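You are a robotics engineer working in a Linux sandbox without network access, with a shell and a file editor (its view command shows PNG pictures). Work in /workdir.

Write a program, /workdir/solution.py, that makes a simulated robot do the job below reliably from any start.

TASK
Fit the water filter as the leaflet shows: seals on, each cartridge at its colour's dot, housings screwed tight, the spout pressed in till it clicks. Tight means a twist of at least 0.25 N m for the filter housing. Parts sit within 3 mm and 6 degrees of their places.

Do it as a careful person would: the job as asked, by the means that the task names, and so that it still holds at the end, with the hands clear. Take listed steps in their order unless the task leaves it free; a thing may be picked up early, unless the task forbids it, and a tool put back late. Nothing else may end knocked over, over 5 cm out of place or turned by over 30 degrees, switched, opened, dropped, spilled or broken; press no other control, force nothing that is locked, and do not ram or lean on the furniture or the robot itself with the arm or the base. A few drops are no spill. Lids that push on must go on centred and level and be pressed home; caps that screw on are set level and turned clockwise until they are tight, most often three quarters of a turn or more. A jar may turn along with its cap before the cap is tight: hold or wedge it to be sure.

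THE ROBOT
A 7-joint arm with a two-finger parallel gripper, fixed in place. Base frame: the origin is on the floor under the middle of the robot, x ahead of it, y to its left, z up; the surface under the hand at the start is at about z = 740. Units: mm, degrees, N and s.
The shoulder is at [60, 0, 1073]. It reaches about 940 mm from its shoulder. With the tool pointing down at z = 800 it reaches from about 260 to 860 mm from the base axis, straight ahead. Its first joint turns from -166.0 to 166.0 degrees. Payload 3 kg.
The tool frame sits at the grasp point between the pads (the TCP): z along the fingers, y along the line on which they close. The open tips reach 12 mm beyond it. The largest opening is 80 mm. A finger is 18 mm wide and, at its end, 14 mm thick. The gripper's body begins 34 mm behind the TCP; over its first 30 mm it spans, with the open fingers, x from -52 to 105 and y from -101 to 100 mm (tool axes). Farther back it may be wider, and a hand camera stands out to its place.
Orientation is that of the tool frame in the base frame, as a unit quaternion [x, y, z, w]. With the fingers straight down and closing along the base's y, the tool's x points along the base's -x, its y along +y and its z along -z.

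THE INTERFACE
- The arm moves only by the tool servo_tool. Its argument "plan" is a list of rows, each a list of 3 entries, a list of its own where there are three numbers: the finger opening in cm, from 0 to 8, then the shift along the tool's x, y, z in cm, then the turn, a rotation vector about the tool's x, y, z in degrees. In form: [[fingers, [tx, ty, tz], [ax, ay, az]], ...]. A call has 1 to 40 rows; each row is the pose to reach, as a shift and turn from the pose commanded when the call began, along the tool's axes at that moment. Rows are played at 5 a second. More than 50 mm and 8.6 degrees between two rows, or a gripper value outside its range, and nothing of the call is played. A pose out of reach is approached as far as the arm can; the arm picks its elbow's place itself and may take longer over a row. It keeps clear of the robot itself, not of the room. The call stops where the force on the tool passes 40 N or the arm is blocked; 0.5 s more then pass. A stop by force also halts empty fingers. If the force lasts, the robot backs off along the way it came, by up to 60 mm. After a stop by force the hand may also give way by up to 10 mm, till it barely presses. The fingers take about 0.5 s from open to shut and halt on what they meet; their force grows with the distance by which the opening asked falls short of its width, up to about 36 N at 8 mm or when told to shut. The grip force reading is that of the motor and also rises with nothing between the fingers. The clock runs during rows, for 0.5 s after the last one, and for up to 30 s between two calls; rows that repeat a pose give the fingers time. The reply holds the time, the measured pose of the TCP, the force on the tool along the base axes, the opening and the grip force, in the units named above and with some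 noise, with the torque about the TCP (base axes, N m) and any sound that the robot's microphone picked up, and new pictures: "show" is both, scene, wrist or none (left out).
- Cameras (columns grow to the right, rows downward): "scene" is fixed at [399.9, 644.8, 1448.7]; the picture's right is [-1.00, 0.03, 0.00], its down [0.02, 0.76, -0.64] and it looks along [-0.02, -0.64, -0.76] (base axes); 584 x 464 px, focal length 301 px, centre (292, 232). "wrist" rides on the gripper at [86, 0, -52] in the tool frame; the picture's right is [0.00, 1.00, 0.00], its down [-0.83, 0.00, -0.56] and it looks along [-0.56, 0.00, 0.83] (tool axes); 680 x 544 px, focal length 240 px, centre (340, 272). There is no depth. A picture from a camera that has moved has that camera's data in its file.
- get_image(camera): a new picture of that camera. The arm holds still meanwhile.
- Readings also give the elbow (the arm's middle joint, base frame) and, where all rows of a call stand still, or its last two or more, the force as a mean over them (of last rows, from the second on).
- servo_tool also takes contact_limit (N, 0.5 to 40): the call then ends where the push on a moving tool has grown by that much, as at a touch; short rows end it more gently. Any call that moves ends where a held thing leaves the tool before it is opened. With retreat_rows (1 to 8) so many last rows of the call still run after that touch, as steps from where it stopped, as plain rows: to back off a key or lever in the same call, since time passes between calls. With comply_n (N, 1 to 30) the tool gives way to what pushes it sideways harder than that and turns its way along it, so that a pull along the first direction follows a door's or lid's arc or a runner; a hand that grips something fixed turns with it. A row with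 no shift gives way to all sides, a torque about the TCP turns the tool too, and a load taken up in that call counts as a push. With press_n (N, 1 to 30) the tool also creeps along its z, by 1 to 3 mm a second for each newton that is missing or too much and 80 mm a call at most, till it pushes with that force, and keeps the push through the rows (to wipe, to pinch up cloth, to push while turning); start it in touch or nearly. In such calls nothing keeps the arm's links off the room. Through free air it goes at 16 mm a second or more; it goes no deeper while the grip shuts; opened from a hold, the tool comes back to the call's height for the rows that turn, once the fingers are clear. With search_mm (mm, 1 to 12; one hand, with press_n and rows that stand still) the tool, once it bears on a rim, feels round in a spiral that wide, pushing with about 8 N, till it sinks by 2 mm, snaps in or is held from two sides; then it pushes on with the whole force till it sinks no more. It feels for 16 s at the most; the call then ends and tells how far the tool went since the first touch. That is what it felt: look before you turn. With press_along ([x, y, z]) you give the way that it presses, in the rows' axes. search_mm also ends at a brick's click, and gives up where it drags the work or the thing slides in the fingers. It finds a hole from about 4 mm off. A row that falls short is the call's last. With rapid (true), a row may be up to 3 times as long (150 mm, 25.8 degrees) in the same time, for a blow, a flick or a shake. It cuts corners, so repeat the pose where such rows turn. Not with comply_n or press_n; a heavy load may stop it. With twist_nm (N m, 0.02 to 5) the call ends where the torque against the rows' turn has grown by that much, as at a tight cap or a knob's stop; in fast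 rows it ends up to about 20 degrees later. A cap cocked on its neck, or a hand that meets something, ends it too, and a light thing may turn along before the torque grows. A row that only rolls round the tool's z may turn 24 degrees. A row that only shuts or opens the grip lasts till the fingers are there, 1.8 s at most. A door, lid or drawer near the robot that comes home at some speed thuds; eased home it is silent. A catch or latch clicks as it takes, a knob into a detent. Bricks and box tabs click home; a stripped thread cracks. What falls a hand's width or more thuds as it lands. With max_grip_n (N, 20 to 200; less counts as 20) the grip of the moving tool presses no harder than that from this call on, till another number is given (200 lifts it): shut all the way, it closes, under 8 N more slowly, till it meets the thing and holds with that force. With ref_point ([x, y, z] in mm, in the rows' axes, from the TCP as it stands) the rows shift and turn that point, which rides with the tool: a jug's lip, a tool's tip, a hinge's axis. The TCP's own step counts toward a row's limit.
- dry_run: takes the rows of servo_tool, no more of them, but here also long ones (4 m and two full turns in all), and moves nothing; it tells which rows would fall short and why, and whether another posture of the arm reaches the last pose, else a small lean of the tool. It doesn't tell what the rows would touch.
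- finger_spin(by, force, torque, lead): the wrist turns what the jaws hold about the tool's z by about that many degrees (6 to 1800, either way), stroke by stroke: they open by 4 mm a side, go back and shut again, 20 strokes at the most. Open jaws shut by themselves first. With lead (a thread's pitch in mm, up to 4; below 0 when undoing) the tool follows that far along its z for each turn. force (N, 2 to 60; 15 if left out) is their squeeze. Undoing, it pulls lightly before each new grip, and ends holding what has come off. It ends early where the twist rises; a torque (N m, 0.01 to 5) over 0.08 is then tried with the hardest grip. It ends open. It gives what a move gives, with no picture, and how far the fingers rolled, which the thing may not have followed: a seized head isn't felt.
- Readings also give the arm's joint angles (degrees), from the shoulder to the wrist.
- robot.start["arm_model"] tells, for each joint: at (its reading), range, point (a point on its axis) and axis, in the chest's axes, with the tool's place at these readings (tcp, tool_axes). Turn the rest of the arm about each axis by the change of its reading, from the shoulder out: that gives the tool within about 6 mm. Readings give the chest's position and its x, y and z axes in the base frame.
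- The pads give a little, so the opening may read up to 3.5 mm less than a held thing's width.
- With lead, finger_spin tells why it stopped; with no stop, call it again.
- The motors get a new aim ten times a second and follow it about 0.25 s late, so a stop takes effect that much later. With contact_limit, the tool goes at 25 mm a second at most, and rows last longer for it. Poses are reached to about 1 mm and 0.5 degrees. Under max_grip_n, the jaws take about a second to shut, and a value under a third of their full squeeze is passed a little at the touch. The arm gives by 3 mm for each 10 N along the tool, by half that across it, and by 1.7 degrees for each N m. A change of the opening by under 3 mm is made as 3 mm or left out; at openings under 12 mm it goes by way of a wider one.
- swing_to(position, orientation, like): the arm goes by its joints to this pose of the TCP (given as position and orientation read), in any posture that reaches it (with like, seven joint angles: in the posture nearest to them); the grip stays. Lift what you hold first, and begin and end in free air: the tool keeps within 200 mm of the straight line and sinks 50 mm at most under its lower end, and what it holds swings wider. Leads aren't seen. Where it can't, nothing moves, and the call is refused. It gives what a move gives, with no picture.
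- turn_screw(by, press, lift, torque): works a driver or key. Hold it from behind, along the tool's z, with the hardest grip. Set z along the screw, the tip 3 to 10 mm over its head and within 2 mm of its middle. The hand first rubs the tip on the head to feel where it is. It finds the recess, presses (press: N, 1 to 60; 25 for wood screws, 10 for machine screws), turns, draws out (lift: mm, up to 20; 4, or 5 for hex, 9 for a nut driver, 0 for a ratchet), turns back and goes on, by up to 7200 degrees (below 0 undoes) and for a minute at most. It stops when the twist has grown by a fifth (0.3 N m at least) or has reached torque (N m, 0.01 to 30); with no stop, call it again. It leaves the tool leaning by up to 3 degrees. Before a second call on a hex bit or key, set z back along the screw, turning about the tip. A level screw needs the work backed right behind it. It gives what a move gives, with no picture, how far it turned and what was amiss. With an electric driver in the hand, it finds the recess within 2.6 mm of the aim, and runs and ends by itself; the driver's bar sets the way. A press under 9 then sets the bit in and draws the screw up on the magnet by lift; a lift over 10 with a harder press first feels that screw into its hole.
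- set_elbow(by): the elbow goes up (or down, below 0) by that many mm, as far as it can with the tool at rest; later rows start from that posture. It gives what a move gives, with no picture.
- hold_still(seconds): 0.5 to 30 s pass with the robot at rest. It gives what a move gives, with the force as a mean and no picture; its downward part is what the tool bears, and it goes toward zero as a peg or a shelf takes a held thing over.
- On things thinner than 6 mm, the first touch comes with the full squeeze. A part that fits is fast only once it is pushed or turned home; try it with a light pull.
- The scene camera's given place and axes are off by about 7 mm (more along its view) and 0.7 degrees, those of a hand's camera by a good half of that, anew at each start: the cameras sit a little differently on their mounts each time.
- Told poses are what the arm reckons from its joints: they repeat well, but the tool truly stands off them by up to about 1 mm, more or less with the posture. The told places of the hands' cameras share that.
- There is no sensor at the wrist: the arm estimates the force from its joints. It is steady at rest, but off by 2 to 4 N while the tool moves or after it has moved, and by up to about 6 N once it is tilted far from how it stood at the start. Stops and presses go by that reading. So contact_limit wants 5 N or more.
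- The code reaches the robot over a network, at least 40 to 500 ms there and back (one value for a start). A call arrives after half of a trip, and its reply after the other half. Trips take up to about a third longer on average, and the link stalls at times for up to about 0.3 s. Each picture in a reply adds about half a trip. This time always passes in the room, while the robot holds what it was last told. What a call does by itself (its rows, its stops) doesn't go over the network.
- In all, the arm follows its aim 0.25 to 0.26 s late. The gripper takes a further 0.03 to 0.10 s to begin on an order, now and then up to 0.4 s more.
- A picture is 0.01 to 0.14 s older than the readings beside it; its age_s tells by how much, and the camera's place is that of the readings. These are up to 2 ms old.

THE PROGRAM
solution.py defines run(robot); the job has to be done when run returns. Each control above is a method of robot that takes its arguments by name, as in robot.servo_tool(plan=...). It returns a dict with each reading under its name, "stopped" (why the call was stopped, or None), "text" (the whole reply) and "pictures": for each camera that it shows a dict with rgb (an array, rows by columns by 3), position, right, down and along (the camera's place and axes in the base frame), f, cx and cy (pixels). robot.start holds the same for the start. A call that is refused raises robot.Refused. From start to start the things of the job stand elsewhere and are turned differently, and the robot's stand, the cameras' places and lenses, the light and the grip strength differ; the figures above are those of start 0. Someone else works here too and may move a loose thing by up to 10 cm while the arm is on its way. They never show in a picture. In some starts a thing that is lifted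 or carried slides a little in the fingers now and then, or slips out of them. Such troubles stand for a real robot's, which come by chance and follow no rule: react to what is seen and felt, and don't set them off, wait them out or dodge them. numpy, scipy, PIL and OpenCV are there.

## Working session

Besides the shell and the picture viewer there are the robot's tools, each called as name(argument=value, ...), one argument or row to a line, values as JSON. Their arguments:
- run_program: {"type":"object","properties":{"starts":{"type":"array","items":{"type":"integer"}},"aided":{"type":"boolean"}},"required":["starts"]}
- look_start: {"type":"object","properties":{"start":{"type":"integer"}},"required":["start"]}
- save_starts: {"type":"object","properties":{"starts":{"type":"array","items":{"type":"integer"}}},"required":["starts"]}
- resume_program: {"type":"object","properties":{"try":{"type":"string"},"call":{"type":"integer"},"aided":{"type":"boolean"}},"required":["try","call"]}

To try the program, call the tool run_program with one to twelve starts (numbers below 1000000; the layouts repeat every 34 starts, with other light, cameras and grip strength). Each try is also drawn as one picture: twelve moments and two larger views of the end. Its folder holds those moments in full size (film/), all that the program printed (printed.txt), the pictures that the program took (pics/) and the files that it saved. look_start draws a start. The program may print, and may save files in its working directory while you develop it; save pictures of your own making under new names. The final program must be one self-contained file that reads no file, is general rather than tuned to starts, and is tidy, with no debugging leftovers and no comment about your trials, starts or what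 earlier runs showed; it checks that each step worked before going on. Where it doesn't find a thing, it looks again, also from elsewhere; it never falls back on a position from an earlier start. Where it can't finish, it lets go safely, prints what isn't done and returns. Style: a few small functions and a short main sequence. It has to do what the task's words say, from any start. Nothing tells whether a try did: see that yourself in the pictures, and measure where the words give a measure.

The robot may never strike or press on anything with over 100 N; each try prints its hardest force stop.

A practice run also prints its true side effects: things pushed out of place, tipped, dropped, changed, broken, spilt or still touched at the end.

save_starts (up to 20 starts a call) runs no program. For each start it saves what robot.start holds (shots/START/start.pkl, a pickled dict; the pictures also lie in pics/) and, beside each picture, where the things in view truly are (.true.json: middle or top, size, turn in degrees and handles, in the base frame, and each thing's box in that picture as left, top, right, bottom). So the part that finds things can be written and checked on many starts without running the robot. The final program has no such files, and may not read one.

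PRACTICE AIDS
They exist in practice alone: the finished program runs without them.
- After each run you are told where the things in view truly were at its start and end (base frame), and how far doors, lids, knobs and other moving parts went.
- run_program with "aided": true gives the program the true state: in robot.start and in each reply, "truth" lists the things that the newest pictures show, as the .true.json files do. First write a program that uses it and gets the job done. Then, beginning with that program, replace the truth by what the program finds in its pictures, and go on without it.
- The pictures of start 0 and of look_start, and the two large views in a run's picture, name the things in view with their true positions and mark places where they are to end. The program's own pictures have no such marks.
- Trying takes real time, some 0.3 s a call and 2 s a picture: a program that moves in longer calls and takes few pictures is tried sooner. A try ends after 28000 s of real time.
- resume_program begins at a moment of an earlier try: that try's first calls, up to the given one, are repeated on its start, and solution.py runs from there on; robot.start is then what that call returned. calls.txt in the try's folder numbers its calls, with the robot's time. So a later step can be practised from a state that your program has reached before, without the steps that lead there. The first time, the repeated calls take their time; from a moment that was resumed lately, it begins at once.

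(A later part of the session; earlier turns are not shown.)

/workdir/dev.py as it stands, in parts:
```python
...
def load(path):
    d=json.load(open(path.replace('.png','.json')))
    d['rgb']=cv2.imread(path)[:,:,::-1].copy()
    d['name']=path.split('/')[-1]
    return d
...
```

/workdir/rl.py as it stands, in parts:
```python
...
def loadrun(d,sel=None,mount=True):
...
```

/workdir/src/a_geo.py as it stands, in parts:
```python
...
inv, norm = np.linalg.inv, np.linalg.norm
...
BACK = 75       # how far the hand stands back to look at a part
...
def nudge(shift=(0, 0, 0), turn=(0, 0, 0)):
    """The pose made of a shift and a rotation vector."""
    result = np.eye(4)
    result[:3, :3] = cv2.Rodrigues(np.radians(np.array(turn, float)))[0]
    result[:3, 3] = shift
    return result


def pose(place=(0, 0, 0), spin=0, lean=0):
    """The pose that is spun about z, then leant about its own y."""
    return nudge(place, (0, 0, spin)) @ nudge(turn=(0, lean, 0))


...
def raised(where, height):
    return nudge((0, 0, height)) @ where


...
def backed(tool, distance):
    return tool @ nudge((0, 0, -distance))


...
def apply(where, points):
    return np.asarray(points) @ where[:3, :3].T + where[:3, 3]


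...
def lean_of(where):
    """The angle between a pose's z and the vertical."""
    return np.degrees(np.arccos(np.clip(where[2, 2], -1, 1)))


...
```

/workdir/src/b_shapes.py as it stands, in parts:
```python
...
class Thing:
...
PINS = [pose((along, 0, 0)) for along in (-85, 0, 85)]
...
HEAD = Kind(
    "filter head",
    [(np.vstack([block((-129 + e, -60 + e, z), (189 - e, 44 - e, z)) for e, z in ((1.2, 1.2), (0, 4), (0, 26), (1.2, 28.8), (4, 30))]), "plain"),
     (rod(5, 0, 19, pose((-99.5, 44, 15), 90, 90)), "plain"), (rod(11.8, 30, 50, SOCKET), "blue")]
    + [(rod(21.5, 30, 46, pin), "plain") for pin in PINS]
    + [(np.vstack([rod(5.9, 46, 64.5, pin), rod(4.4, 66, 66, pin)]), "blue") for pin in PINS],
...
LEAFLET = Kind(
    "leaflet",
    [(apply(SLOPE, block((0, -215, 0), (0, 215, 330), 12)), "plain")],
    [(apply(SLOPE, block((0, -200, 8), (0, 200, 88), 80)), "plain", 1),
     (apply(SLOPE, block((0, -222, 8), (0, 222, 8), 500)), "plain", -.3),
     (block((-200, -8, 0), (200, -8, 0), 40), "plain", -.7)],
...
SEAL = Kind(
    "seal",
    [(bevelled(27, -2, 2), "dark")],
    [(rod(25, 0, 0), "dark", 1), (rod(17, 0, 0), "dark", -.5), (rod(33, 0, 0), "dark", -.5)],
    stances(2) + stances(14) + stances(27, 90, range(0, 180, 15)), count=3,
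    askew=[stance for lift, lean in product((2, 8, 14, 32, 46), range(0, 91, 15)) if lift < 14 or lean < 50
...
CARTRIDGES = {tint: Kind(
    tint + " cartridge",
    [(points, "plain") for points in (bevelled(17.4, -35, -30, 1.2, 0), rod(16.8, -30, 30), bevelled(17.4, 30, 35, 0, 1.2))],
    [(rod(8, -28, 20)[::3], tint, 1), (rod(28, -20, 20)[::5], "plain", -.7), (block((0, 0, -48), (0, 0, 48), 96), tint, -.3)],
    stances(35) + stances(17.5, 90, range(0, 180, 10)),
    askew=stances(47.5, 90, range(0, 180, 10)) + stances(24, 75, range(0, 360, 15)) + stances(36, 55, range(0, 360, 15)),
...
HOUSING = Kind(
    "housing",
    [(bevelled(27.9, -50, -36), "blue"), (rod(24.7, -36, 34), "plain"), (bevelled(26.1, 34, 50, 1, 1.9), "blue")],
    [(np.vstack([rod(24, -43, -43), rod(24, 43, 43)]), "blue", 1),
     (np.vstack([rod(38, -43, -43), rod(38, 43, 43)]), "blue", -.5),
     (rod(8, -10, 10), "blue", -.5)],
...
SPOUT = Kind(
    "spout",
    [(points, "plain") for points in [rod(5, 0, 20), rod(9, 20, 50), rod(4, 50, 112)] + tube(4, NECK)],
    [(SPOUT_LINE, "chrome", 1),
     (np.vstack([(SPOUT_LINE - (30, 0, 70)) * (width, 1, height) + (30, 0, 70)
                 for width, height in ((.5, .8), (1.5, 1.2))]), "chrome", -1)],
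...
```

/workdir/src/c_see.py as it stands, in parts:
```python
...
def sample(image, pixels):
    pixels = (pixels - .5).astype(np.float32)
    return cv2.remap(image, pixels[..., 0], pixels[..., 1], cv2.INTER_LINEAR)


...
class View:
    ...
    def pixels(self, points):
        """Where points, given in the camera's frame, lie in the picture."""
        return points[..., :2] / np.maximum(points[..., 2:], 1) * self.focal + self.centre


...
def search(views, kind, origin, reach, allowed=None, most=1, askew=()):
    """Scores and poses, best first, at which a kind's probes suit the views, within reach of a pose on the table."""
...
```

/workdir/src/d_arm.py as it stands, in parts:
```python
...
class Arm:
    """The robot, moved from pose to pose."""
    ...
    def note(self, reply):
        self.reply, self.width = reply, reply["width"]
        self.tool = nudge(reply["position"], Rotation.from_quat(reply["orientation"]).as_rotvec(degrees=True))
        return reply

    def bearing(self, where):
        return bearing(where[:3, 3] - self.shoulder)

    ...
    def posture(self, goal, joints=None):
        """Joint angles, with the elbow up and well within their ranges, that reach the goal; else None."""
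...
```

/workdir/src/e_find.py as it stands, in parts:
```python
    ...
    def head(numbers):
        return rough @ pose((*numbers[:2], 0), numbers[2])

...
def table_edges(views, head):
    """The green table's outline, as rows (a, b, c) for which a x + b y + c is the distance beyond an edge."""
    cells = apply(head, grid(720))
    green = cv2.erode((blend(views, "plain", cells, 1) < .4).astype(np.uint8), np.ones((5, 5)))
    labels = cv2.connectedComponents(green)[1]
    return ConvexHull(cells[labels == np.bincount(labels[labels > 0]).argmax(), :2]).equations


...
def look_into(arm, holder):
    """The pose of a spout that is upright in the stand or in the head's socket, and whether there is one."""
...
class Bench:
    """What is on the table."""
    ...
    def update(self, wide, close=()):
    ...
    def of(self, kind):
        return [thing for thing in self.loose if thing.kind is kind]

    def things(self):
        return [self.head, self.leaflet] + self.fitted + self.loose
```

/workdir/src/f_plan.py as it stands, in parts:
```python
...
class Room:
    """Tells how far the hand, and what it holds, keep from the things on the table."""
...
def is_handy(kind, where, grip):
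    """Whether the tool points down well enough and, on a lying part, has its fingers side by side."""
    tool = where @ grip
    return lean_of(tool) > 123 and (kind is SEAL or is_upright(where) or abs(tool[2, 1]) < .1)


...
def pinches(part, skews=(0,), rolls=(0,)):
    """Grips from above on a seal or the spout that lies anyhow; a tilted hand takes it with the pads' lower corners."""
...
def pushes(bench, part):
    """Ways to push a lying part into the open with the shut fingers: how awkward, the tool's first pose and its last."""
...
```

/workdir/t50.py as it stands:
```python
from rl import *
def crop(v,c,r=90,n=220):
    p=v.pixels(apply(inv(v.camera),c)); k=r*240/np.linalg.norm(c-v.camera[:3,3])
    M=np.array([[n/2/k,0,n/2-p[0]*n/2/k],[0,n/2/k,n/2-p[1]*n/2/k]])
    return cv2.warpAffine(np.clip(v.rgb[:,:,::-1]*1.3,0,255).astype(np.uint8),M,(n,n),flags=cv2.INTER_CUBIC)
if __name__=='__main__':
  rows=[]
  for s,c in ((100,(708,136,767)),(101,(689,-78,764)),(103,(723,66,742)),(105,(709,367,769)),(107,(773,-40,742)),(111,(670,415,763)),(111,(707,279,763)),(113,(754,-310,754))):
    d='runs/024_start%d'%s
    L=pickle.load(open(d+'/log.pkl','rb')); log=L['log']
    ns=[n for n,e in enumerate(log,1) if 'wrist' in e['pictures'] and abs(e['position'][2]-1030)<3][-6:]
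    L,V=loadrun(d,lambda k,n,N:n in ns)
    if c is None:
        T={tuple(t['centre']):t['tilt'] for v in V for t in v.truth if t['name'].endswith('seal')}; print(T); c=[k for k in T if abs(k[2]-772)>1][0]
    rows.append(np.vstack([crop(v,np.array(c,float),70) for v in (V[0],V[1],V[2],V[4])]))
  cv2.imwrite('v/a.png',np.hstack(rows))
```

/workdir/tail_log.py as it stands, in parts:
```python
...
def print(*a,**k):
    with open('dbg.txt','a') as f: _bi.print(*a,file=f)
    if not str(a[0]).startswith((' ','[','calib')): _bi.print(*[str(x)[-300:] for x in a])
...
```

```bash
cd /workdir; cat ev.py | head -30; python ev.py 'runs/029*' | cut -c1-220; awk '/cartridge/{f=1} f' runs/029_start115/dbg.txt | cut -c1-330 | head -60
```

```text
"""events from an aided log: jumps of things that the hand does not explain"""
import sys,glob,pickle,numpy as np
from scipy.spatial.transform import Rotation as R
np.set_printoptions(precision=1,suppress=True,linewidth=170)
for d in sorted(glob.glob(sys.argv[1])):
    L=pickle.load(open(d+'/log.pkl','rb'))['log']; print('==',d)
    prev=None
    for n,e in enumerate(L,1):
        T=e.get('truth') or []; p=np.array(e['position']); M=R.from_quat(e['orientation']).as_matrix()
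        shut=e['call']=='servo_tool' and e['args']['plan'][-1][0]==0
        if shut and T:
            c=[t for t in T if t['name'].split()[-1] in('seal','cartridge','housing','spout')]
            if prev: c=[t for t in c if t['name']==prev[0]]
            if not c: continue
            t=min(c,key=lambda t:np.linalg.norm(t['centre']-p)); rel=M.T@(t['centre']-p)
            if prev and np.linalg.norm(rel-prev[1])>1.8: print(' #%d'%n,t['name'],'rel',prev[1],'->',rel,'tilt',prev[2],t['tilt'],'w',e['width'],'rows',len(e['args']['plan']),'z',p[2],(e['stopped'] or '')[:60])
            prev=(t['name'],rel,t['tilt'])
        else: prev=None
== runs/029_start114
== runs/029_start115
 #162 white cartridge rel [-16.8   0.2  18.7] -> [-24.2  16.4  54.6] tilt 0 37 w 34.0 rows 1 z 834.8 
 #163 white cartridge rel [-24.2  16.4  54.6] -> [-28.   40.7  91.7] tilt 37 90 w 0.0 rows 20 z 842.8 stopped in row 1: the held thing left the tool; the commande
 #285 orange cartridge rel [-0.6  0.3 24.9] -> [-33.1   0.    4.4] tilt 0 75 w 33.8 rows 14 z 880.8 
== runs/029_start116
 #140 filter housing rel [31.7 -0.1 22.8] -> [33.5 -0.3 22.4] tilt 91 56 w 52.3 rows 20 z 890.3 
 #183 filter housing rel [33.9 -1.  23.6] -> [34.1  0.1 22. ] tilt 91 0 w 52.5 rows 19 z 920.5 
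 #336 spout rel [18.2 -0.2 58.2] -> [16.1 -1.1 58.6] tilt 1 0 w 8.4 rows 18 z 935.6 
== runs/029_start117
 #195 filter housing rel [-40.5  -1.    0.1] -> [-39.2   0.4  -0. ] tilt 91 91 w 51.6 rows 16 z 856.5 
 #310 white cartridge rel [-0.3 -0.7 25.4] -> [ -0.4 136.8 100.2] tilt 0 144 w 22.8 rows 8 z 881.7 stopped in row 8: the held thing left the tool; the commande
 #311 white cartridge rel [ -0.4 136.8 100.2] -> [ 35.6 158.8 123.2] tilt 144 90 w 0.0 rows 2 z 881.7 
 #406 white cartridge rel [-25.6  -0.1   0.6] -> [-25.6   0.2   2.8] tilt 90 86 w 33.2 rows 1 z 792.7 
== runs/029_start118
== runs/029_start119
 #318 filter housing rel [32.7 -0.3 22.8] -> [-17.2 -11.7  98.8] tilt 91 91 w 0.0 rows 3 z 856.6 stopped in row 3: the held thing left the tool; the commande
== runs/029_start120
 #215 filter housing rel [-42.4  -0.1   0.3] -> [-42.6  -0.3   2.6] tilt 91 95 w 55.0 rows 20 z 856.2 
 #218 filter housing rel [-43.1  -0.1   2.1] -> [-42.7   0.1   0.1] tilt 95 91 w 55.0 rows 13 z 767.2 stopped in row 13: the force on the tool changed by as much 
 #405 spout rel [16.4 -0.9 57.7] -> [ 40.5 -80.1 131. ] tilt 2 91 w 0.0 rows 1 z 911.2 stopped in row 1: the held thing left the tool; the commande
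 #406 spout rel [ 40.5 -80.1 131. ] -> [ 21.2 -96.1 161.3] tilt 91 94 w 0.0 rows 2 z 911.1 stopped in row 1: the held thing left the tool; the commande
== runs/029_start121
== runs/029_start122
== runs/029_start123
== runs/029_start124
 #45 black seal rel [ 0.5 23.9  9.6] -> [-0.8 24.1 34.3] tilt 0 18 w 0.0 rows 11 z 814.3 stopped in row 3: the held thing left the tool; the commande
 #128 black seal rel [-0.4 23.1 10.7] -> [ 0.4 24.  13.2] tilt 0 0 w 5.5 rows 9 z 848.1 
 #296 filter housing rel [32.4 -0.2 22.8] -> [17.3 -1.  42.8] tilt 91 78 w 52.5 rows 3 z 856.5 
 #297 filter housing rel [17.3 -1.  42.8] -> [-37.5 -42.   84.1] tilt 78 91 w 0.0 rows 20 z 857.1 stopped in row 1: the held thing left the tool; the commande
 #298 filter housing rel [-37.5 -42.   84.1] -> [-38.4 -97.8  83.2] tilt 91 91 w 0.0 rows 2 z 856.9 
 #299 filter housing rel [-38.4 -97.8  83.2] -> [ -38.3 -101.8   83.2] tilt 91 91 w 0.0 rows 5 z 856.9 
 #349 filter housing rel [28.2 -1.2 27.8] -> [37.2  0.2 16.9] tilt 91 56 w 51.9 rows 20 z 897.6 
 #644 spout rel [16.5 -0.  57.7] -> [41.3  2.6 91.3] tilt 1 29 w 0.0 rows 1 z 910.3 
 #645 spout rel [41.3  2.6 91.3] -> [ 31.2  80.5 164.9] tilt 29 94 w 0.0 rows 20 z 914.3 stopped in row 1: the held thing left the tool; the commande
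== runs/029_start125
 #114 filter housing rel [28.2 -0.6 30.5] -> [-57.   -0.4  75. ] tilt 91 90 w 3.1 rows 3 z 858.2 stopped in row 3: the held thing left the tool; the commande
 #115 filter housing rel [-57.   -0.4  75. ] -> [-60.3  11.   77.1] tilt 90 91 w 0.0 rows 2 z 858.1 
 #186 filter housing rel [-0.5  0.3 -0.5] -> [-27.  -40.5  90.3] tilt 91 91 w 0.0 rows 3 z 856.9 stopped in row 3: the held thing left the tool; the commande
 #187 filter housing rel [-27.  -40.5  90.3] -> [-20.6 -82.8  90.4] tilt 91 91 w 0.0 rows 2 z 857.1 
 #188 filter housing rel [-20.6 -82.8  90.4] -> [-20.4 -85.8  90.5] tilt 91 91 w 0.0 rows 5 z 857.2 
[90] white cartridge
   choose hou 90 36/0/57 54/0/115
   support 0.67
   take housing [452.57  81.53 767.2 ] moved [-0.26  0.27  0.  ] T[ 0.4 -0.5 -0.2] tilt 91/91
   carry at 740
   held [ 1.29 -0.25  0.07  0.06 -0.04  0.13] 0.88 0.84 T[-0.2 -0.2  1.1] tilt 0/0
   #108 servo_tool [437.7 262.3 830.7] 52.7 stopped in row 13: the force on the tool changed by as much as was asked; the commanded po 
   lowered [0.38 0.28 0.07] [0.2, 4.5, -3.4] T[ 0.1 -0.1  0.9] tilt 1/0
   choose hou 75 36/0/242 54/0/111
   support 0.83
   take housing [ 616.98 -139.1   767.2 ] moved [-0.3  -0.28  0.  ] T[ 1.   0.1 -0.2] tilt 91/91
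   carry at 740
   held [ 2.33  0.17  0.56 -0.16 -0.22  0.23] 0.43 0.64 T[0.3 0.5 1.5] tilt 0/1
   #128 servo_tool [ 601.2 -206.7  830.7] 52.4 stopped in row 13: the force on the tool changed by as much as was asked; the commanded po 
   lowered [-0.48  0.51 -0.68] [-1.7, 3.1, -0.8] T[-0.   0.1  0.7] tilt 0/0
   choose hou 73 36/0/235 54/0/109
   support 0.79
   take housing [715.59  -5.19 767.2 ] moved [ 0.11 -0.42  0.  ] T[ 1.4  0.2 -0.2] tilt 91/91
   carry at 740
   held [ 2.84  0.67  0.84 -0.23 -0.44  0.38] 0.32 0.67 T[1.  0.4 1.3] tilt 0/0
   #147 servo_tool [677.9 -46.9 832. ] 52.4 stopped in row 13: the force on the tool changed by as much as was asked; the commanded po 
   lowered [-0.65 -0.17 -0.36] [0.8, 3.9, -1.1] T[0.7 1.  1.4] tilt 1/0
   choose whi 76 44/0/163 44/0/72
   support 0.74
   take white cartridge [647.69 674.39 775.  ] moved [-0.07  0.37  0.  ] T[1.3 0.6 0. ] tilt 0/0
   carry at 920
   #163 servo_tool [647.2 674.6 842.8] 0.0 stopped in row 1: the held thing left the tool; the commanded pose is now the measured one 
A try failed: stopped in row 1: the held thing left the tool; the commanded pose is now the measured one
   spout in spout stand 0.83 0.0 T[ 1.5 -0.3  0.4] tilt 1/1 yaw 1.4
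   spout in filter head 0.17 0.95 T[101.2 -48.7 -23.3] tilt 1/0 yaw -156.0
   loose [('sea', -87, 104, 0, 0), ('spo', 148, 110, 0, 0), ('hou', 338, 40, 50, 0), ('hou', 27, -199, 50, 0), ('hou', 496, -37, 50, 0), ('whi', -374, 69, 18, 90), ('bla', -303, 67, 35, 0), ('ora', -293, -108, 35, 0), ('spo', 148, 110, 7, 1)]
[204] black cartridge
   inspect black cartridge [ 0.48 -0.42 -3.96] 0.4 0.15 T[ 67.8 304.2 -46. ] tilt 0/0
   choose bla 49 37/0/173 37/0/78
   support 0.55
   take black cartridge [704.65 592.94 775.  ] moved [0.93 0.24 0.  ] T[0.4 1.1 0. ] tilt 0/0
   carry at 905
   held [ 0.27  0.65  1.18 -0.12 -0.15 -0.18] 0.68 0.77 T[1.  0.3 0.6] tilt 0/0
   #226 servo_tool [637.8 290.7 846. ] 34.9 stopped in row 10: the force on the tool changed by as much as was asked; the commanded po 
   lowered [ 0.1   0.17 -0.77] [-1.3, 1.0, 3.7] T[ 0.6 -0.1  0.8] tilt 0/0
   inspect black cartridge [0.22 0.77 4.14] 1.0 0.55 T[0.8 0.2 0. ] tilt 0/0
A try failed: the black cartridge is not home
   spout in spout stand 0.8 0.0 T[ 1.3 -0.3  0.4] tilt 1/1 yaw 1.5
   spout in filter head 0.17 0.95 T[117.5 -50.2 -23.3] tilt 1/0 yaw 170.0
   loose [('sea', -87, 104, 0, 0), ('spo', 148, 110, 0, 0), ('hou', 496, -36, 50, 0), ('hou', 338, 40, 50, 0), ('hou', 28, -199, 50, 0), ('whi', -374, 69, 18, 90), ('ora', -293, -108, 35, 0), ('spo', 148, 110, 7, 1)]
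[269] orange cartridge
   inspect orange cartridge [ 0.08 -0.05 -1.22] 0.2 0.19 T[-107.3  378.2  -46. ] tilt 0/0
   choose ora 0 0/0/47 0/0/40
   support 0.83
   take orange cartridge [529.52 582.21 775.  ] moved [ 0.02 -0.13  0.  ] T[0.5 0.8 0. ] tilt 0/0
   carry at 875
   held [-0.52 -0.05 -0.76 -0.09 -0.3  -0.01] 0.11 0.26 T[16.3 27.7 19.5] tilt 75/0
   lowered [ 0.14 -0.05 -4.34] [0.2, 0.1, 0.2] T[16.5 28.3 19.3] tilt 75/0
   inspect orange cartridge [-0.26  0.19 -1.57] 0.1 0.16 T[ 39.7  57.2 -16. ] tilt 0/0
A try failed: the orange cartridge is not home
   spout in spout stand 0.84 0.0 T[ 1.3 -0.2  0.4] tilt 1/1 yaw 1.2
   spout in filter head 0.16 0.95 T[118.  -50.1 -23.3] tilt 1/0 yaw 169.0
   loose [('sea', -87, 103, 0, 0), ('spo', 148, 110, 0, 0), ('hou', 338, 40, 50, 0), ('hou', 496, -36, 50, 0), ('hou', 28, -199, 50, 0), ('whi', -374, 69, 18, 90), ('spo', 148, 110, 7, 1)]
[333] white cartridge
   inspect white cartridge [-0.21 -0.63 -8.63] 0.5 0.2 T[ 69.8 290.2 -63. ] tilt 90/0
```

```bash
cd /workdir && export OMP_NUM_THREADS=1 OPENBLAS_NUM_THREADS=1; cat > last.py <<'E'
"""last.py RUN x y z [r] : crops of the last views that see a point best"""
from t50 import *
d=sys.argv[1]; c=np.array(sys.argv[2:5],float); r=float(sys.argv[5]) if len(sys.argv)>5 else 130; upto=int(sys.argv[6]) if len(sys.argv)>6 else 10**9
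L=pickle.load(open(d+'/log.pkl','rb')); ns=[n for n,e in enumerate(L['log'],1) if 'wrist' in e['pictures'] and n<=upto][-16:]
L,V=loadrun(d,lambda k,n,N:n in ns)
def seen(v): return sample(v.free,v.pixels(apply(inv(v.camera),c))[None,None])[0,0]>.9
V=sorted([v for v in V if seen(v)],key=lambda v:norm(v.camera[:3,3]-c))[:3]
print([v.n for v in V]); cv2.imwrite(sys.argv[7] if len(sys.argv)>7 else 'v/a.png',np.hstack([crop(v,c,r,400) for v in V]))
E
python last.py runs/029_start120 854 -113 749 160 9999 v/b1.png; python last.py runs/029_start115 677 262 805 110 9999 v/b2.png; python last.py runs/029_start115 707 665 758 160 9999 v/b3.png; python -c "
import cv2,numpy as np
ims=[cv2.imread('v/b%d.png'%i) for i in (1,2,3)]
cv2.imwrite('v/a.png',np.vstack([np.pad(i,((0,0),(0,1200-i.shape[1]),(0,0))) for i in ims]))"; grep -A8 "spout$" runs/029_start120/dbg.txt | cut -c1-250 | head -24
```

```text
[813, 822, 816]
[677, 678, 656]
[668, 640, 678]
[389] spout
   choose spo 6 1/0/96 0/0/7
   spout in spout stand 0.8 0.0 T[ 0.8 -0.5  0.4] tilt 1/1 yaw 0.4
   take spout [759.43 -79.88 747.  ] moved [-0.13 -0.14  0.  ] T[ 0.8 -0.5  0.4] tilt 1/1 yaw 0.4
   #405 servo_tool [758.7 -94.8 911.2] 0.0 stopped in row 1: the held thing left the tool; the commanded pose is now the measured one 
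A try failed: stopped in row 1: the held thing left the tool; the commanded pose is now the measured one
   #406 servo_tool [758.7 -94.7 911.1] 0.0 stopped in row 1: the held thing left the tool; the commanded pose is now the measured one 
   spout in spout stand 0.45 0.7 T[ 70.4 -16.1 -68.6] tilt 94/1 yaw -101.8
   spout in filter head 0.31 0.95 T[204.7 -73.5 -92.3] tilt 94/0 yaw 158.0
--
[445] spout
   choose spo 61 38/0/291 55/1/95
   choose spo 57 38/0/70 55/1/95
   choose spo 61 38/0/291 55/1/95
   choose spo 57 38/0/70 55/1/95
   choose spo 61 38/0/291 55/1/95
   choose spo 57 38/0/70 55/1/95
   choose spo 61 38/0/291 55/1/95
   choose spo 57 38/0/70 55/1/95
--
A try failed: there is no way to take the spout
   spout in spout stand 0.46 0.71 T[ 70.6 -15.7 -68.6] tilt 94/1 yaw -101.5
   spout in filter head 0.31 0.95 T[204.2 -73.3 -92.3] tilt 94/0 yaw 159.0
   loose [('sea', -34, 124, 0, 0), ('spo', 170, 121, 0, 0), ('spo', 172, 145, 12, 93)]
```

View /workdir/v/a.png

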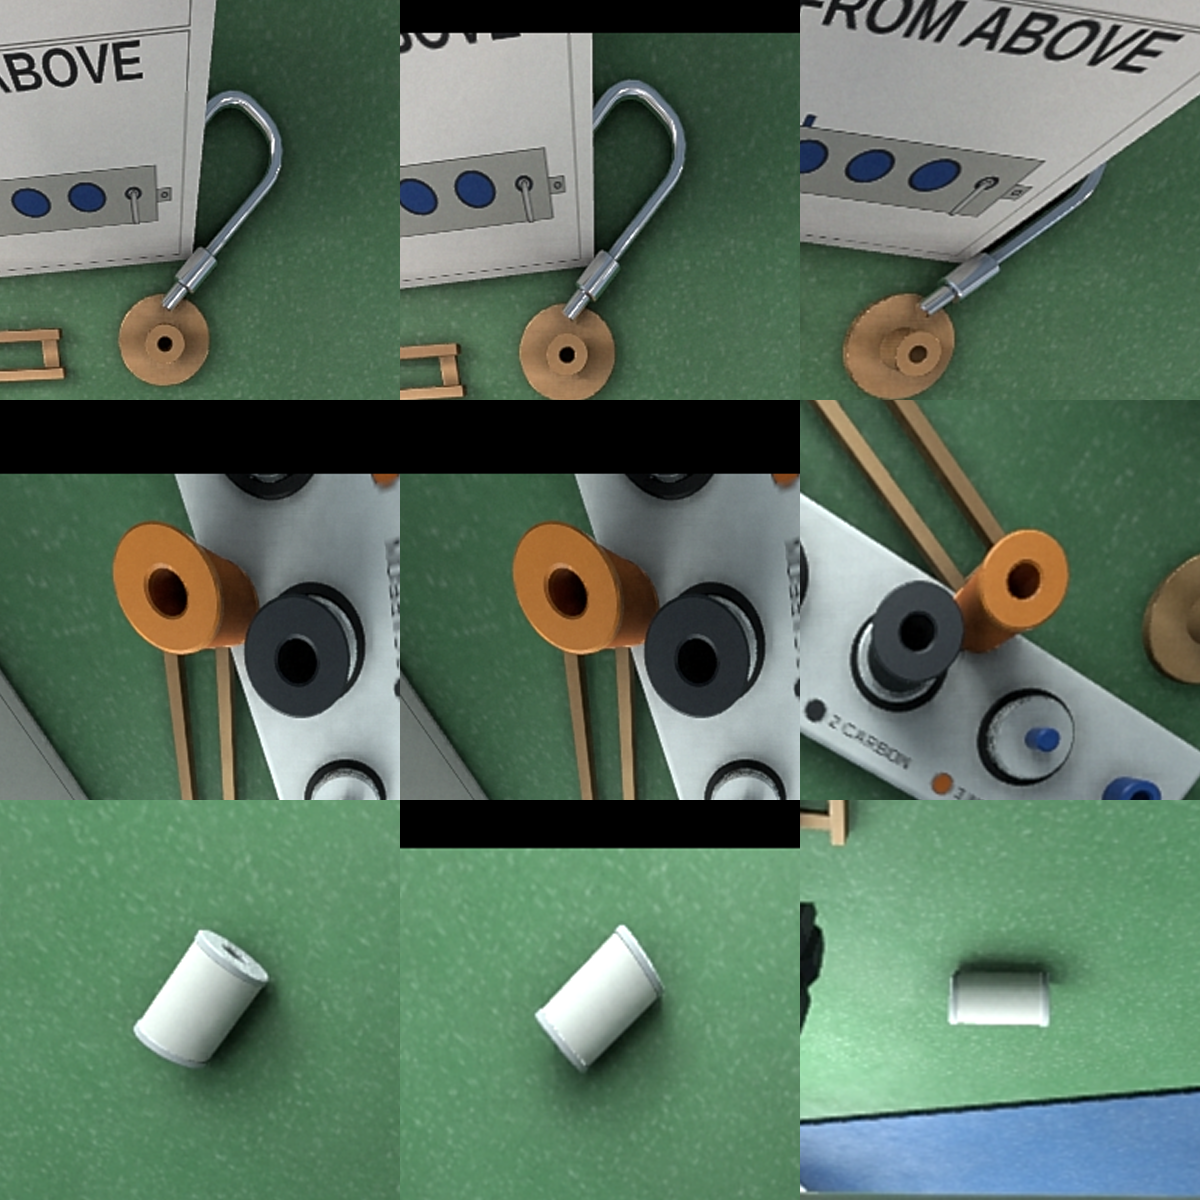

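```bash
cd /workdir && export OMP_NUM_THREADS=1 OPENBLAS_NUM_THREADS=1; cat > rb.py <<'E'
"""dev: rebuild the bench as it was at the last re-survey before a call"""
from t50 import *
import builtins
def rebench(d,upto=10**9,fitted=()):
    L=pickle.load(open(d+'/log.pkl','rb')); log=L['log']
    pics=[n for n,e in enumerate(log,1) if 'wrist' in e['pictures']]
    sw=[n for n in pics if log[n-2]['call']=='swing_to' and abs(log[n-1]['position'][2]-1030)<4]
    groups=[sw[k:k+6] for k in range(len(sw)-5) if sw[k+5]-sw[k]<=11]
    first=groups[0]; last=[g for g in groups if g[-1]<=upto][-1]
    after=[n for n in pics if n>last[-1]][:8]
    L,V=loadrun(d,lambda k,n,N:n in first+last+after); V={v.n:v for v in V}
    class R: start=L['start']
    b=Bench.__new__(Bench); b.arm=Arm(R); b.arm.mount=L['state']['mount']; b.head=Thing(HEAD,L['state']['head'])
    wide=[V[n] for n in first]; b.edges=table_edges(wide,b.head.pose)
    b.leaflet=Thing(LEAFLET,next(search(wide,LEAFLET,b.head.pose@nudge((0,240,0)),160))[1])
    pins=[b.head.pose@p for p in PINS]
    b.fitted=[Thing(k,raised(pins[i],{SEAL:32,HOUSING:85}.get(k,81))) for k,i in fitted]
    b.loose,b.held,b.origin,b.misses,b.doubtful,b.mishap=[],None,None,[],[],True
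    b.wide=[V[n] for n in last]; b.close=[V[n] for n in after[:6]]; rest=[V[n] for n in after[6:]]
    look_into.__globals__['look_down']=lambda arm,spot: rest.pop(0) if rest else b.close[-1]
    b.arm.note(log[after[-1]-1]); b.update(b.wide,b.close); b.log=log
    return b
W,B,O=[CARTRIDGES[k] for k in ('white','black','orange')]
S3=[(SEAL,i) for i in range(3)]; C3=S3+[(W,0),(B,1),(O,2)]; H3=C3+[(HOUSING,i) for i in range(3)]
def why(b,part,grips,top=8):
    arm,kind=b.arm,part.kind; others=[t for t in b.things() if t is not part]; room=Room(others,kind.opening); out=[]
    for g in grips:
        tool=part.pose@g
        if not is_handy(kind,part.pose,g): continue
        look=backed(tool,BACK); cl=[room(t) for t in (tool,backed(tool,25),backed(tool,50),look,raised(look,60),raised(tool,kind.rise/2))]
        out.append((min(cl),np.round(cl).astype(int).tolist(),g[:3,3].round().tolist(),round(180-lean_of(tool)),round(bearing(tool[:3,1])-90-arm.bearing(tool))%360,[arm.posture(t) is not None for t in (tool,look,raised(tool,kind.rise))]))
    for o in sorted(out,key=lambda o:-o[0]-100*all(o[-1]))[:top]: builtins.print(o[1:])
E
cat > t70.py <<'E'
from rb import *
b=rebench('runs/029_start120',fitted=H3); p=b.of(SPOUT)[0]; print(p.pose[:3,3],p.pose[:3,2],b.leaflet.pose[:3,3])
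why(b,p,pinches(p,(-22,0,22),(-12,0,12))); print(len(list(pushes(b,p))))
b=rebench('runs/029_start115',fitted=S3+[(B,1)]); p=b.of(W)[0]; print(p.pose[:3,3],p.pose[:3,2],norm((p.pose[:3,3]-b.arm.shoulder)[:2]),b.arm.bearing(p.pose))
why(b,p,p.kind.grips)
E
time python t70.py
```

```text
   spout in spout stand 0.57 0.76 T[ 70.8 -15.3 -68.6] tilt 94/1 yaw -100.1
   spout in filter head 0.31 0.95 T[204.7 -73.5 -92.3] tilt 94/0 yaw 158.0
   loose [('sea', -34, 124, 0, 0), ('spo', 170, 121, 0, 0), ('spo', 171, 146, 12, 93)]
[783.72 -80.74 751.6 ] [ 0.69 -0.72 -0.05] [817.87 101.99 740.  ]
([0, 0, 0, 0, 17, 0], [0.0, 8.0, 62.0], 0, 121, [True, True, True])
([0, 0, 0, 0, 14, 0], [0.0, 4.0, 62.0], 0, 121, [True, True, True])
([0, 0, 0, 0, 32, 0], [-0.0, 10.0, 62.0], 20, 121, [True, True, True])
([0, 0, 0, 0, 29, 0], [-0.0, 6.0, 63.0], 20, 121, [True, True, True])
([0, 0, 0, 0, 32, 0], [1.0, 11.0, 59.0], 35, 121, [True, True, True])
([0, 0, 0, 0, 30, 0], [1.0, 7.0, 59.0], 35, 121, [True, True, True])
([0, 0, 0, 0, 25, 0], [0.0, 8.0, 62.0], 0, 143, [True, True, True])
([0, 0, 0, 0, 23, 0], [0.0, 4.0, 62.0], 0, 143, [True, True, True])
0
   spout in spout stand 0.81 0.0 T[ 1.5 -0.5  0.4] tilt 1/1 yaw 1.6
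   spout in filter head 0.19 0.95 T[118.  -50.1 -23.3] tilt 1/0 yaw 169.0
   loose [('sea', -87, 103, 0, 0), ('spo', 148, 110, 0, 0), ('hou', 338, 40, 50, 0), ('hou', 496, -37, 50, 0), ('hou', 28, -199, 50, 0), ('whi', -374, 69, 18, 90), ('spo', 148, 110, 7, 1)]
[706.51 663.54 757.5 ] [ 0.97 -0.22  0.  ] 926.4298791582058 45.74475627670349
([50, 50, 50, 50, 50, 50], [0.0, 0.0, 25.0], 0, 303, [False, False, False])
([50, 50, 50, 50, 50, 50], [0.0, 0.0, 25.0], 0, 123, [False, False, False])
([50, 50, 50, 50, 50, 50], [0.0, 0.0, -25.0], 0, 300, [False, False, False])
([50, 50, 50, 50, 50, 50], [0.0, 0.0, -25.0], 0, 120, [False, False, False])
([37, 50, 50, 50, 50, 50], [0.0, 0.0, 25.0], 20, 303, [False, False, False])
([37, 50, 50, 50, 50, 50], [0.0, 0.0, -25.0], 20, 120, [False, False, False])
([18, 38, 50, 50, 50, 36], [0.0, 0.0, 25.0], 37, 303, [False, False, False])
([16, 39, 50, 50, 50, 33], [0.0, 0.0, 25.0], 20, 123, [False, False, False])
real	0m31.486s
user	0m31.656s
sys	0m0.856s
```

```bash
cd /workdir && echo held; cat runs/02[0-9]*/dbg.txt 2>/dev/null| grep "^   held" | sed 's/.*\] \([0-9.]* [0-9.]*\) T/\1 T/' | awk '{m=($1>$2?$1:$2); print m, $0}' | sort -n | head -14; echo inspect; cat runs/02[3-9]*/dbg.txt | grep "^   inspect" | grep -v seal | awk '{print}' | python -c "
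import sys,re,numpy as np
for l in sys.stdin:
    m=re.match(r'\s+inspect (.*) \[(.*)\] (\S+) (\S+) T\[(.*)\] tilt (\d+)',l)
    if not m: continue
    d=np.array(m[2].split(),float); T=np.array(m[5].split(),float); s=float(m[4]); ok=s>.5 and np.linalg.norm(d)<2.5; tr=np.linalg.norm(T)<2.5
    if ok!=tr or (tr and (s<.6 or np.linalg.norm(d)>1.8)) or (not tr and s>.35): print(l.rstrip())
"
```

```text
held
held    held [  3.71  -0.3    8.73   0.2  -11.8   -0.08] 0.52 T[-2.  -1.1  9.2] tilt 2/12
held    held [ 0.12  0.2   0.57 -0.   -0.55 -0.02] 0.93 T[-0.1 -0.8  0.2] tilt 0/1
held    held [ 0.14 -0.37  0.43 -0.   -0.06  0.32] 0.81 T[-0.1  0.9  0.4] tilt 91/91
held    held [ 0.25  0.29 -0.13 -0.11  0.44 -0.08] 0.77 T[-0.1 -0.2 -0.2] tilt 0/0
held    held [ 0.32 -0.07  0.34  0.04  0.39  0.03] 0.66 T[-1.7  0.4  4.8] tilt 5/0
held    held [ 0.38  0.12  0.58  0.02 -0.1  -0.02] 0.89 T[-0.3  0.   0.6] tilt 0/0
held    held [ 0.46  0.09  4.47  0.09 -3.72  0.02] 0.69 T[0.7 0.1 4.7] tilt 0/4
held    held [ 0.64 -0.1  -7.66 -0.02  3.6  -0.06] 0.6 T[ 0.3  1.8 -7.1] tilt 0/3
held    held [ 0.65  0.04  0.08 -0.06  0.14 -0.32] 0.75 T[-0.1 -0.5  0.6] tilt 91/91
held    held [ 0.68 -0.38  5.34  0.04 -5.03  0.08] 0.61 T[-2.4  0.4  5.4] tilt 0/5
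held    held [ 0.69 -0.27  4.82 -0.1  -4.01 -0.09] 0.71 T[-0.3 -0.1  4.3] tilt 0/4
held    held [ 0.8   0.27  0.69 -0.27 -0.22  0.02] 0.93 T[0.5 0.2 0.5] tilt 0/0
held    held [ 0.87  0.13 -7.92  0.32  2.85  0.1 ] 0.66 T[ 0.7  1.6 -7.9] tilt 0/3
held    held [ 0.92 -0.58 -0.39  0.21 -1.47 -0.2 ] 0.91 T[-0.6  0.2  0.6] tilt 1/1
inspect
   inspect black cartridge [0.22 0.77 4.14] 1.0 0.55 T[0.8 0.2 0. ] tilt 0/0
```

```bash
cd /workdir && grep -n -B3 -A1 "hand met" runs/029_start119/dbg.txt runs/029_start120/dbg.txt | cut -c13-250; echo; grep -v "spout in" runs/029_start117/dbg.txt | awk '/held thing left/{f=1} f' | cut -c1-250 | head -24; tail -4 runs/029_start117/dbg.txt | cut -c1-200
```

```text
rt119/dbg.txt-25-   support 0.99
rt119/dbg.txt-26-   take seal [807.78 278.81 754.  ] moved [0.57 0.34 0.  ] T[ 0.2 -0.8  0. ] tilt 0/0
rt119/dbg.txt-27-   #86 servo_tool [807.3 250.4 769. ] 20.1 stopped in row 10: the force on the tool changed by as much as was asked; the commanded po 
rt119/dbg.txt:28:A try failed: the hand met something on its way to the seal
rt119/dbg.txt-29-   spout in spout stand 0.78 0.0 T[ 1.1 -0.9  0.4] tilt 1/1 yaw 1.2

rt119/dbg.txt-35-   support 0.9
rt119/dbg.txt-36-   take seal [805.75 272.29 754.  ] moved [0.8  0.45 0.  ] T[ 0.2 -0.3  0. ] tilt 0/0
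rt119/dbg.txt-37-   #139 servo_tool [820.1 248.2 769. ] 20.1 stopped in row 10: the force on the tool changed by as much as was asked; the commanded po 
rt119/dbg.txt:38:A try failed: the hand met something on its way to the seal
rt119/dbg.txt-39-   spout in spout stand 0.78 0.0 T[ 0.9 -1.3  0.4] tilt 1/1 yaw 1.1

rt120/dbg.txt-14-   support 0.64
rt120/dbg.txt-15-   take seal [758.59 118.44 752.64] moved [ 0.48  7.38 -1.36] T[0.4 1.6 1.4] tilt 0/10
rt120/dbg.txt-16-   #58 servo_tool [765.7 145.9 768.6] 19.9 stopped in row 7: the force on the tool changed by as much as was asked; the commanded pos 
rt120/dbg.txt:17:A try failed: the hand met something on its way to the seal
rt120/dbg.txt-18-   spout in spout stand 0.84 0.01 T[ 1.2 -0.7  0.4] tilt 1/1 yaw 1.5

   #310 servo_tool [637.4  75.4 881.7] 22.8 stopped in row 8: the held thing left the tool; the commanded pose is now the measured one 
A try failed: stopped in row 8: the held thing left the tool; the commanded pose is now the measured one
   loose [('sea', -82, 95, 0, 0), ('spo', 179, 103, 0, 0), ('hou', 477, -262, 50, 0), ('hou', 324, -153, 50, 0), ('hou', 330, 11, 50, 0), ('whi', -171, -138, 17, 90), ('spo', 179, 103, 7, 1)]
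[350] white cartridge
   inspect white cartridge [-0.01 -0.05 -3.34] 0.1 0.06 T[-137.   86.  -63.] tilt 90/0
   choose whi 112 45/0/292 45/0/113
   choose whi 109 45/0/68 45/0/113
   choose whi 112 45/0/292 45/0/113
   choose whi 109 45/0/68 45/0/113
   choose whi 112 45/0/293 45/0/113
   choose whi 109 45/0/67 45/0/113
A try failed: there is no way to take the white cartridge
   loose [('sea', -83, 95, 0, 0), ('spo', 179, 103, 0, 0), ('hou', 324, -153, 50, 0), ('hou', 330, 11, 50, 0), ('hou', 477, -262, 50, 0), ('whi', -171, -138, 18, 89), ('spo', 179, 103, 7, 1)]
[392] white cartridge
   inspect white cartridge [ 0.02 -0.01 -0.01] 0.2 0.12 T[-137.   86.  -63.] tilt 90/0
   choose whi 112 45/0/292 45/0/113
   choose whi 109 45/0/68 45/0/113
   choose whi 112 45/0/292 45/0/113
   choose whi 109 45/0/68 45/0/113
   choose whi 112 45/0/293 45/0/113
   choose whi 109 45/0/67 45/0/113
   choose whi 6 1/1/171 0/0/73
   support 0.94
   take white cartridge [499.93 161.96 757.53] moved [0.54 0.05 0.  ] T[0.1 0.  0.5] tilt 90/89
   press 15 [ 627.3 -164.4  898.6] None [-3.0, 2.5, 14.3] 
   press 20 [ 627.3 -164.7  898.5] None [-4.2, 2.2, 21.8] 
   #558 servo_tool [ 627.4 -164.1  897.7] 8.4 None snap
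   press 25 [ 627.4 -164.1  897.7] snap [-4.4, 1.7, 22.3] 
```

```bash
cd /workdir && grep -v "spout in" runs/029_start124/dbg.txt | awk '/held thing left/{n++} n>=2' | cut -c1-230 | head -48
```

```text
   #297 servo_tool [ 716.5 -287.8  857.1] 0.0 stopped in row 1: the held thing left the tool; the commanded pose is now the measured one thud
A try failed: stopped in row 1: the held thing left the tool; the commanded pose is now the measured one
   loose [('sea', -68, 125, 0, 0), ('spo', 153, 94, 0, 0), ('hou', -376, -239, 50, 0), ('hou', 458, -23, 27, 91), ('whi', -291, 9, 35, 0), ('bla', -189, -74, 35, 0), ('ora', -132, -177, 35, 0), ('spo', 153, 94, 7, 1)]
[338] orange cartridge
   choose hou 57 46/0/300 45/0/102
   support 0.82
   take housing [ 615.17 -268.46  767.2 ] moved [-0.05 -0.69  0.  ] T[-0.2  0.5 -0.2] tilt 91/91
   carry at 740
   held [-0.53 -0.02 -1.15 -0.13  0.68  0.19] 0.14 0.32 T[ -3.8 -13.   -0.3] tilt 19/1
   #355 servo_tool [ 613.7 -278.3  834.4] 51.9 stopped in row 8: the force on the tool changed by as much as was asked; the commanded pos 
   lowered [-0.07  0.11  6.91] [2.4, 0.2, -3.0] T[ -3.6 -13.1  -0.9] tilt 18/0
   held [-0.53 -0.02  0.08  0.05  0.03 -0.04] 0.17 0.36 T[ -3.5 -12.8  -0.8] tilt 18/0
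   #361 servo_tool [ 613.3 -281.5  834.1] 51.9 stopped in row 9: the force on the tool changed by as much as was asked; the commanded pos 
   lowered [ 0.17 -0.75  6.94] [1.2, -1.0, -3.7] T[ -3.3 -13.1  -0.9] tilt 19/0
   held [-0.44 -0.03 -0.08 -0.06 -0.26  0.15] 0.16 0.33 T[ -3.9 -13.6  -1.4] tilt 19/0
   #367 servo_tool [ 614.5 -277.8  834.1] 51.9 stopped in row 9: the force on the tool changed by as much as was asked; the commanded pos 
   lowered [ 0.44 -0.68  7.32] [1.7, 0.8, -3.5] T[ -3.7 -13.1  -1.3] tilt 19/0
   held [ 0.01 -0.13  0.1   0.04  0.07 -0.05] 0.16 0.34 T[ -3.9 -13.4  -0.8] tilt 19/0
   #373 servo_tool [ 612.  -278.4  834.2] 51.9 stopped in row 9: the force on the tool changed by as much as was asked; the commanded pos 
   lowered [0.53 0.16 7.34] [0.9, 0.2, -3.4] T[ -4.1 -13.7  -1.3] tilt 19/0
   held [-0.27  0.02 -0.    0.04  0.05 -0.04] 0.16 0.35 T[ -3.7 -13.4  -1.6] tilt 19/0
   #379 servo_tool [ 615.4 -280.1  833.9] 51.9 stopped in row 9: the force on the tool changed by as much as was asked; the commanded pos 
   lowered [ 0.09 -0.32  7.24] [1.8, -0.3, -4.0] T[ -3.4 -13.9  -1.2] tilt 19/1
   held [ 0.19 -0.26  0.17  0.05  0.09 -0.03] 0.15 0.33 T[ -4.4 -13.9  -1.4] tilt 19/0
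   #385 servo_tool [ 612.7 -284.3  834.1] 51.9 stopped in row 9: the force on the tool changed by as much as was asked; the commanded pos 
   lowered [ 0.61 -1.25  7.18] [2.2, 0.9, -3.2] T[ -4.  -13.7  -1.2] tilt 19/0
   held [-0.04  0.26 -0.23 -0.18 -0.09  0.21] 0.16 0.34 T[ -3.6 -13.7  -1.6] tilt 19/0
   #391 servo_tool [ 614.7 -275.3  834.3] 51.9 stopped in row 8: the force on the tool changed by as much as was asked; the commanded pos 
   lowered [ 0.26 -0.05  7.57] [1.1, 0.1, -1.7] T[ -3.9 -13.8  -1.6] tilt 19/0
A try failed: the housing does not go down to its place
   carry at 740
   held [-0.16  0.04 -0.13  0.07  0.28 -0.1 ] 0.14 0.27 T[-0.6  1.5 13.5] tilt 110/91
   #402 servo_tool [ 615.9 -305.   765.9] 51.9 stopped in row 13: the force on the tool changed by as much as was asked; the commanded po 
   lowered [-0.28 -0.04 -0.77] [3.2, 0.4, -4.5] T[ 0.1  1.5 13.6] tilt 109/91
   loose [('sea', -68, 125, 0, 0), ('spo', 153, 93, 0, 0), ('hou', -376, -239, 50, 0), ('hou', 442, -24, 27, 91), ('hou', 457, -150, 27, 91), ('whi', -290, 9, 35, 0), ('bla', -189, -74, 35, 0), ('ora', -132, -177, 35, 0), ('spo', 
[441] white cartridge
   choose hou 56 46/0/299 45/0/100
   support 0.75
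   take housing [ 614.84 -252.25  767.2 ] moved [ 0.01 -0.64  0.  ] T[-0.8  1.3 -0.2] tilt 91/91
   carry at 740
   held [ 1.11  0.02  1.04  0.09  0.09 -0.6 ] 0.65 0.66 T[ 0.1  0.9 -0. ] tilt 0/0
   #458 servo_tool [ 674.1 -291.9  830.6] 51.9 stopped in row 13: the force on the tool changed by as much as was asked; the commanded po 
   lowered [-0.19 -0.29  0.21] [1.9, 0.4, -4.5] T[-0.1  0.  -0.2] tilt 0/0
   choose hou 77 36/0/247 54/0/123
   support 0.82
   take housing [ 487.54 -267.9   767.2 ] moved [-0.65 -0.55  0.  ] T[ 0.5 -0.1 -0.2] tilt 91/91
   carry at 740
   held [ 1.52 -0.41  0.39  0.32 -0.22 -0.47] 0.69 0.75 T[-0.4  0.8  0.2] tilt 0/0
```

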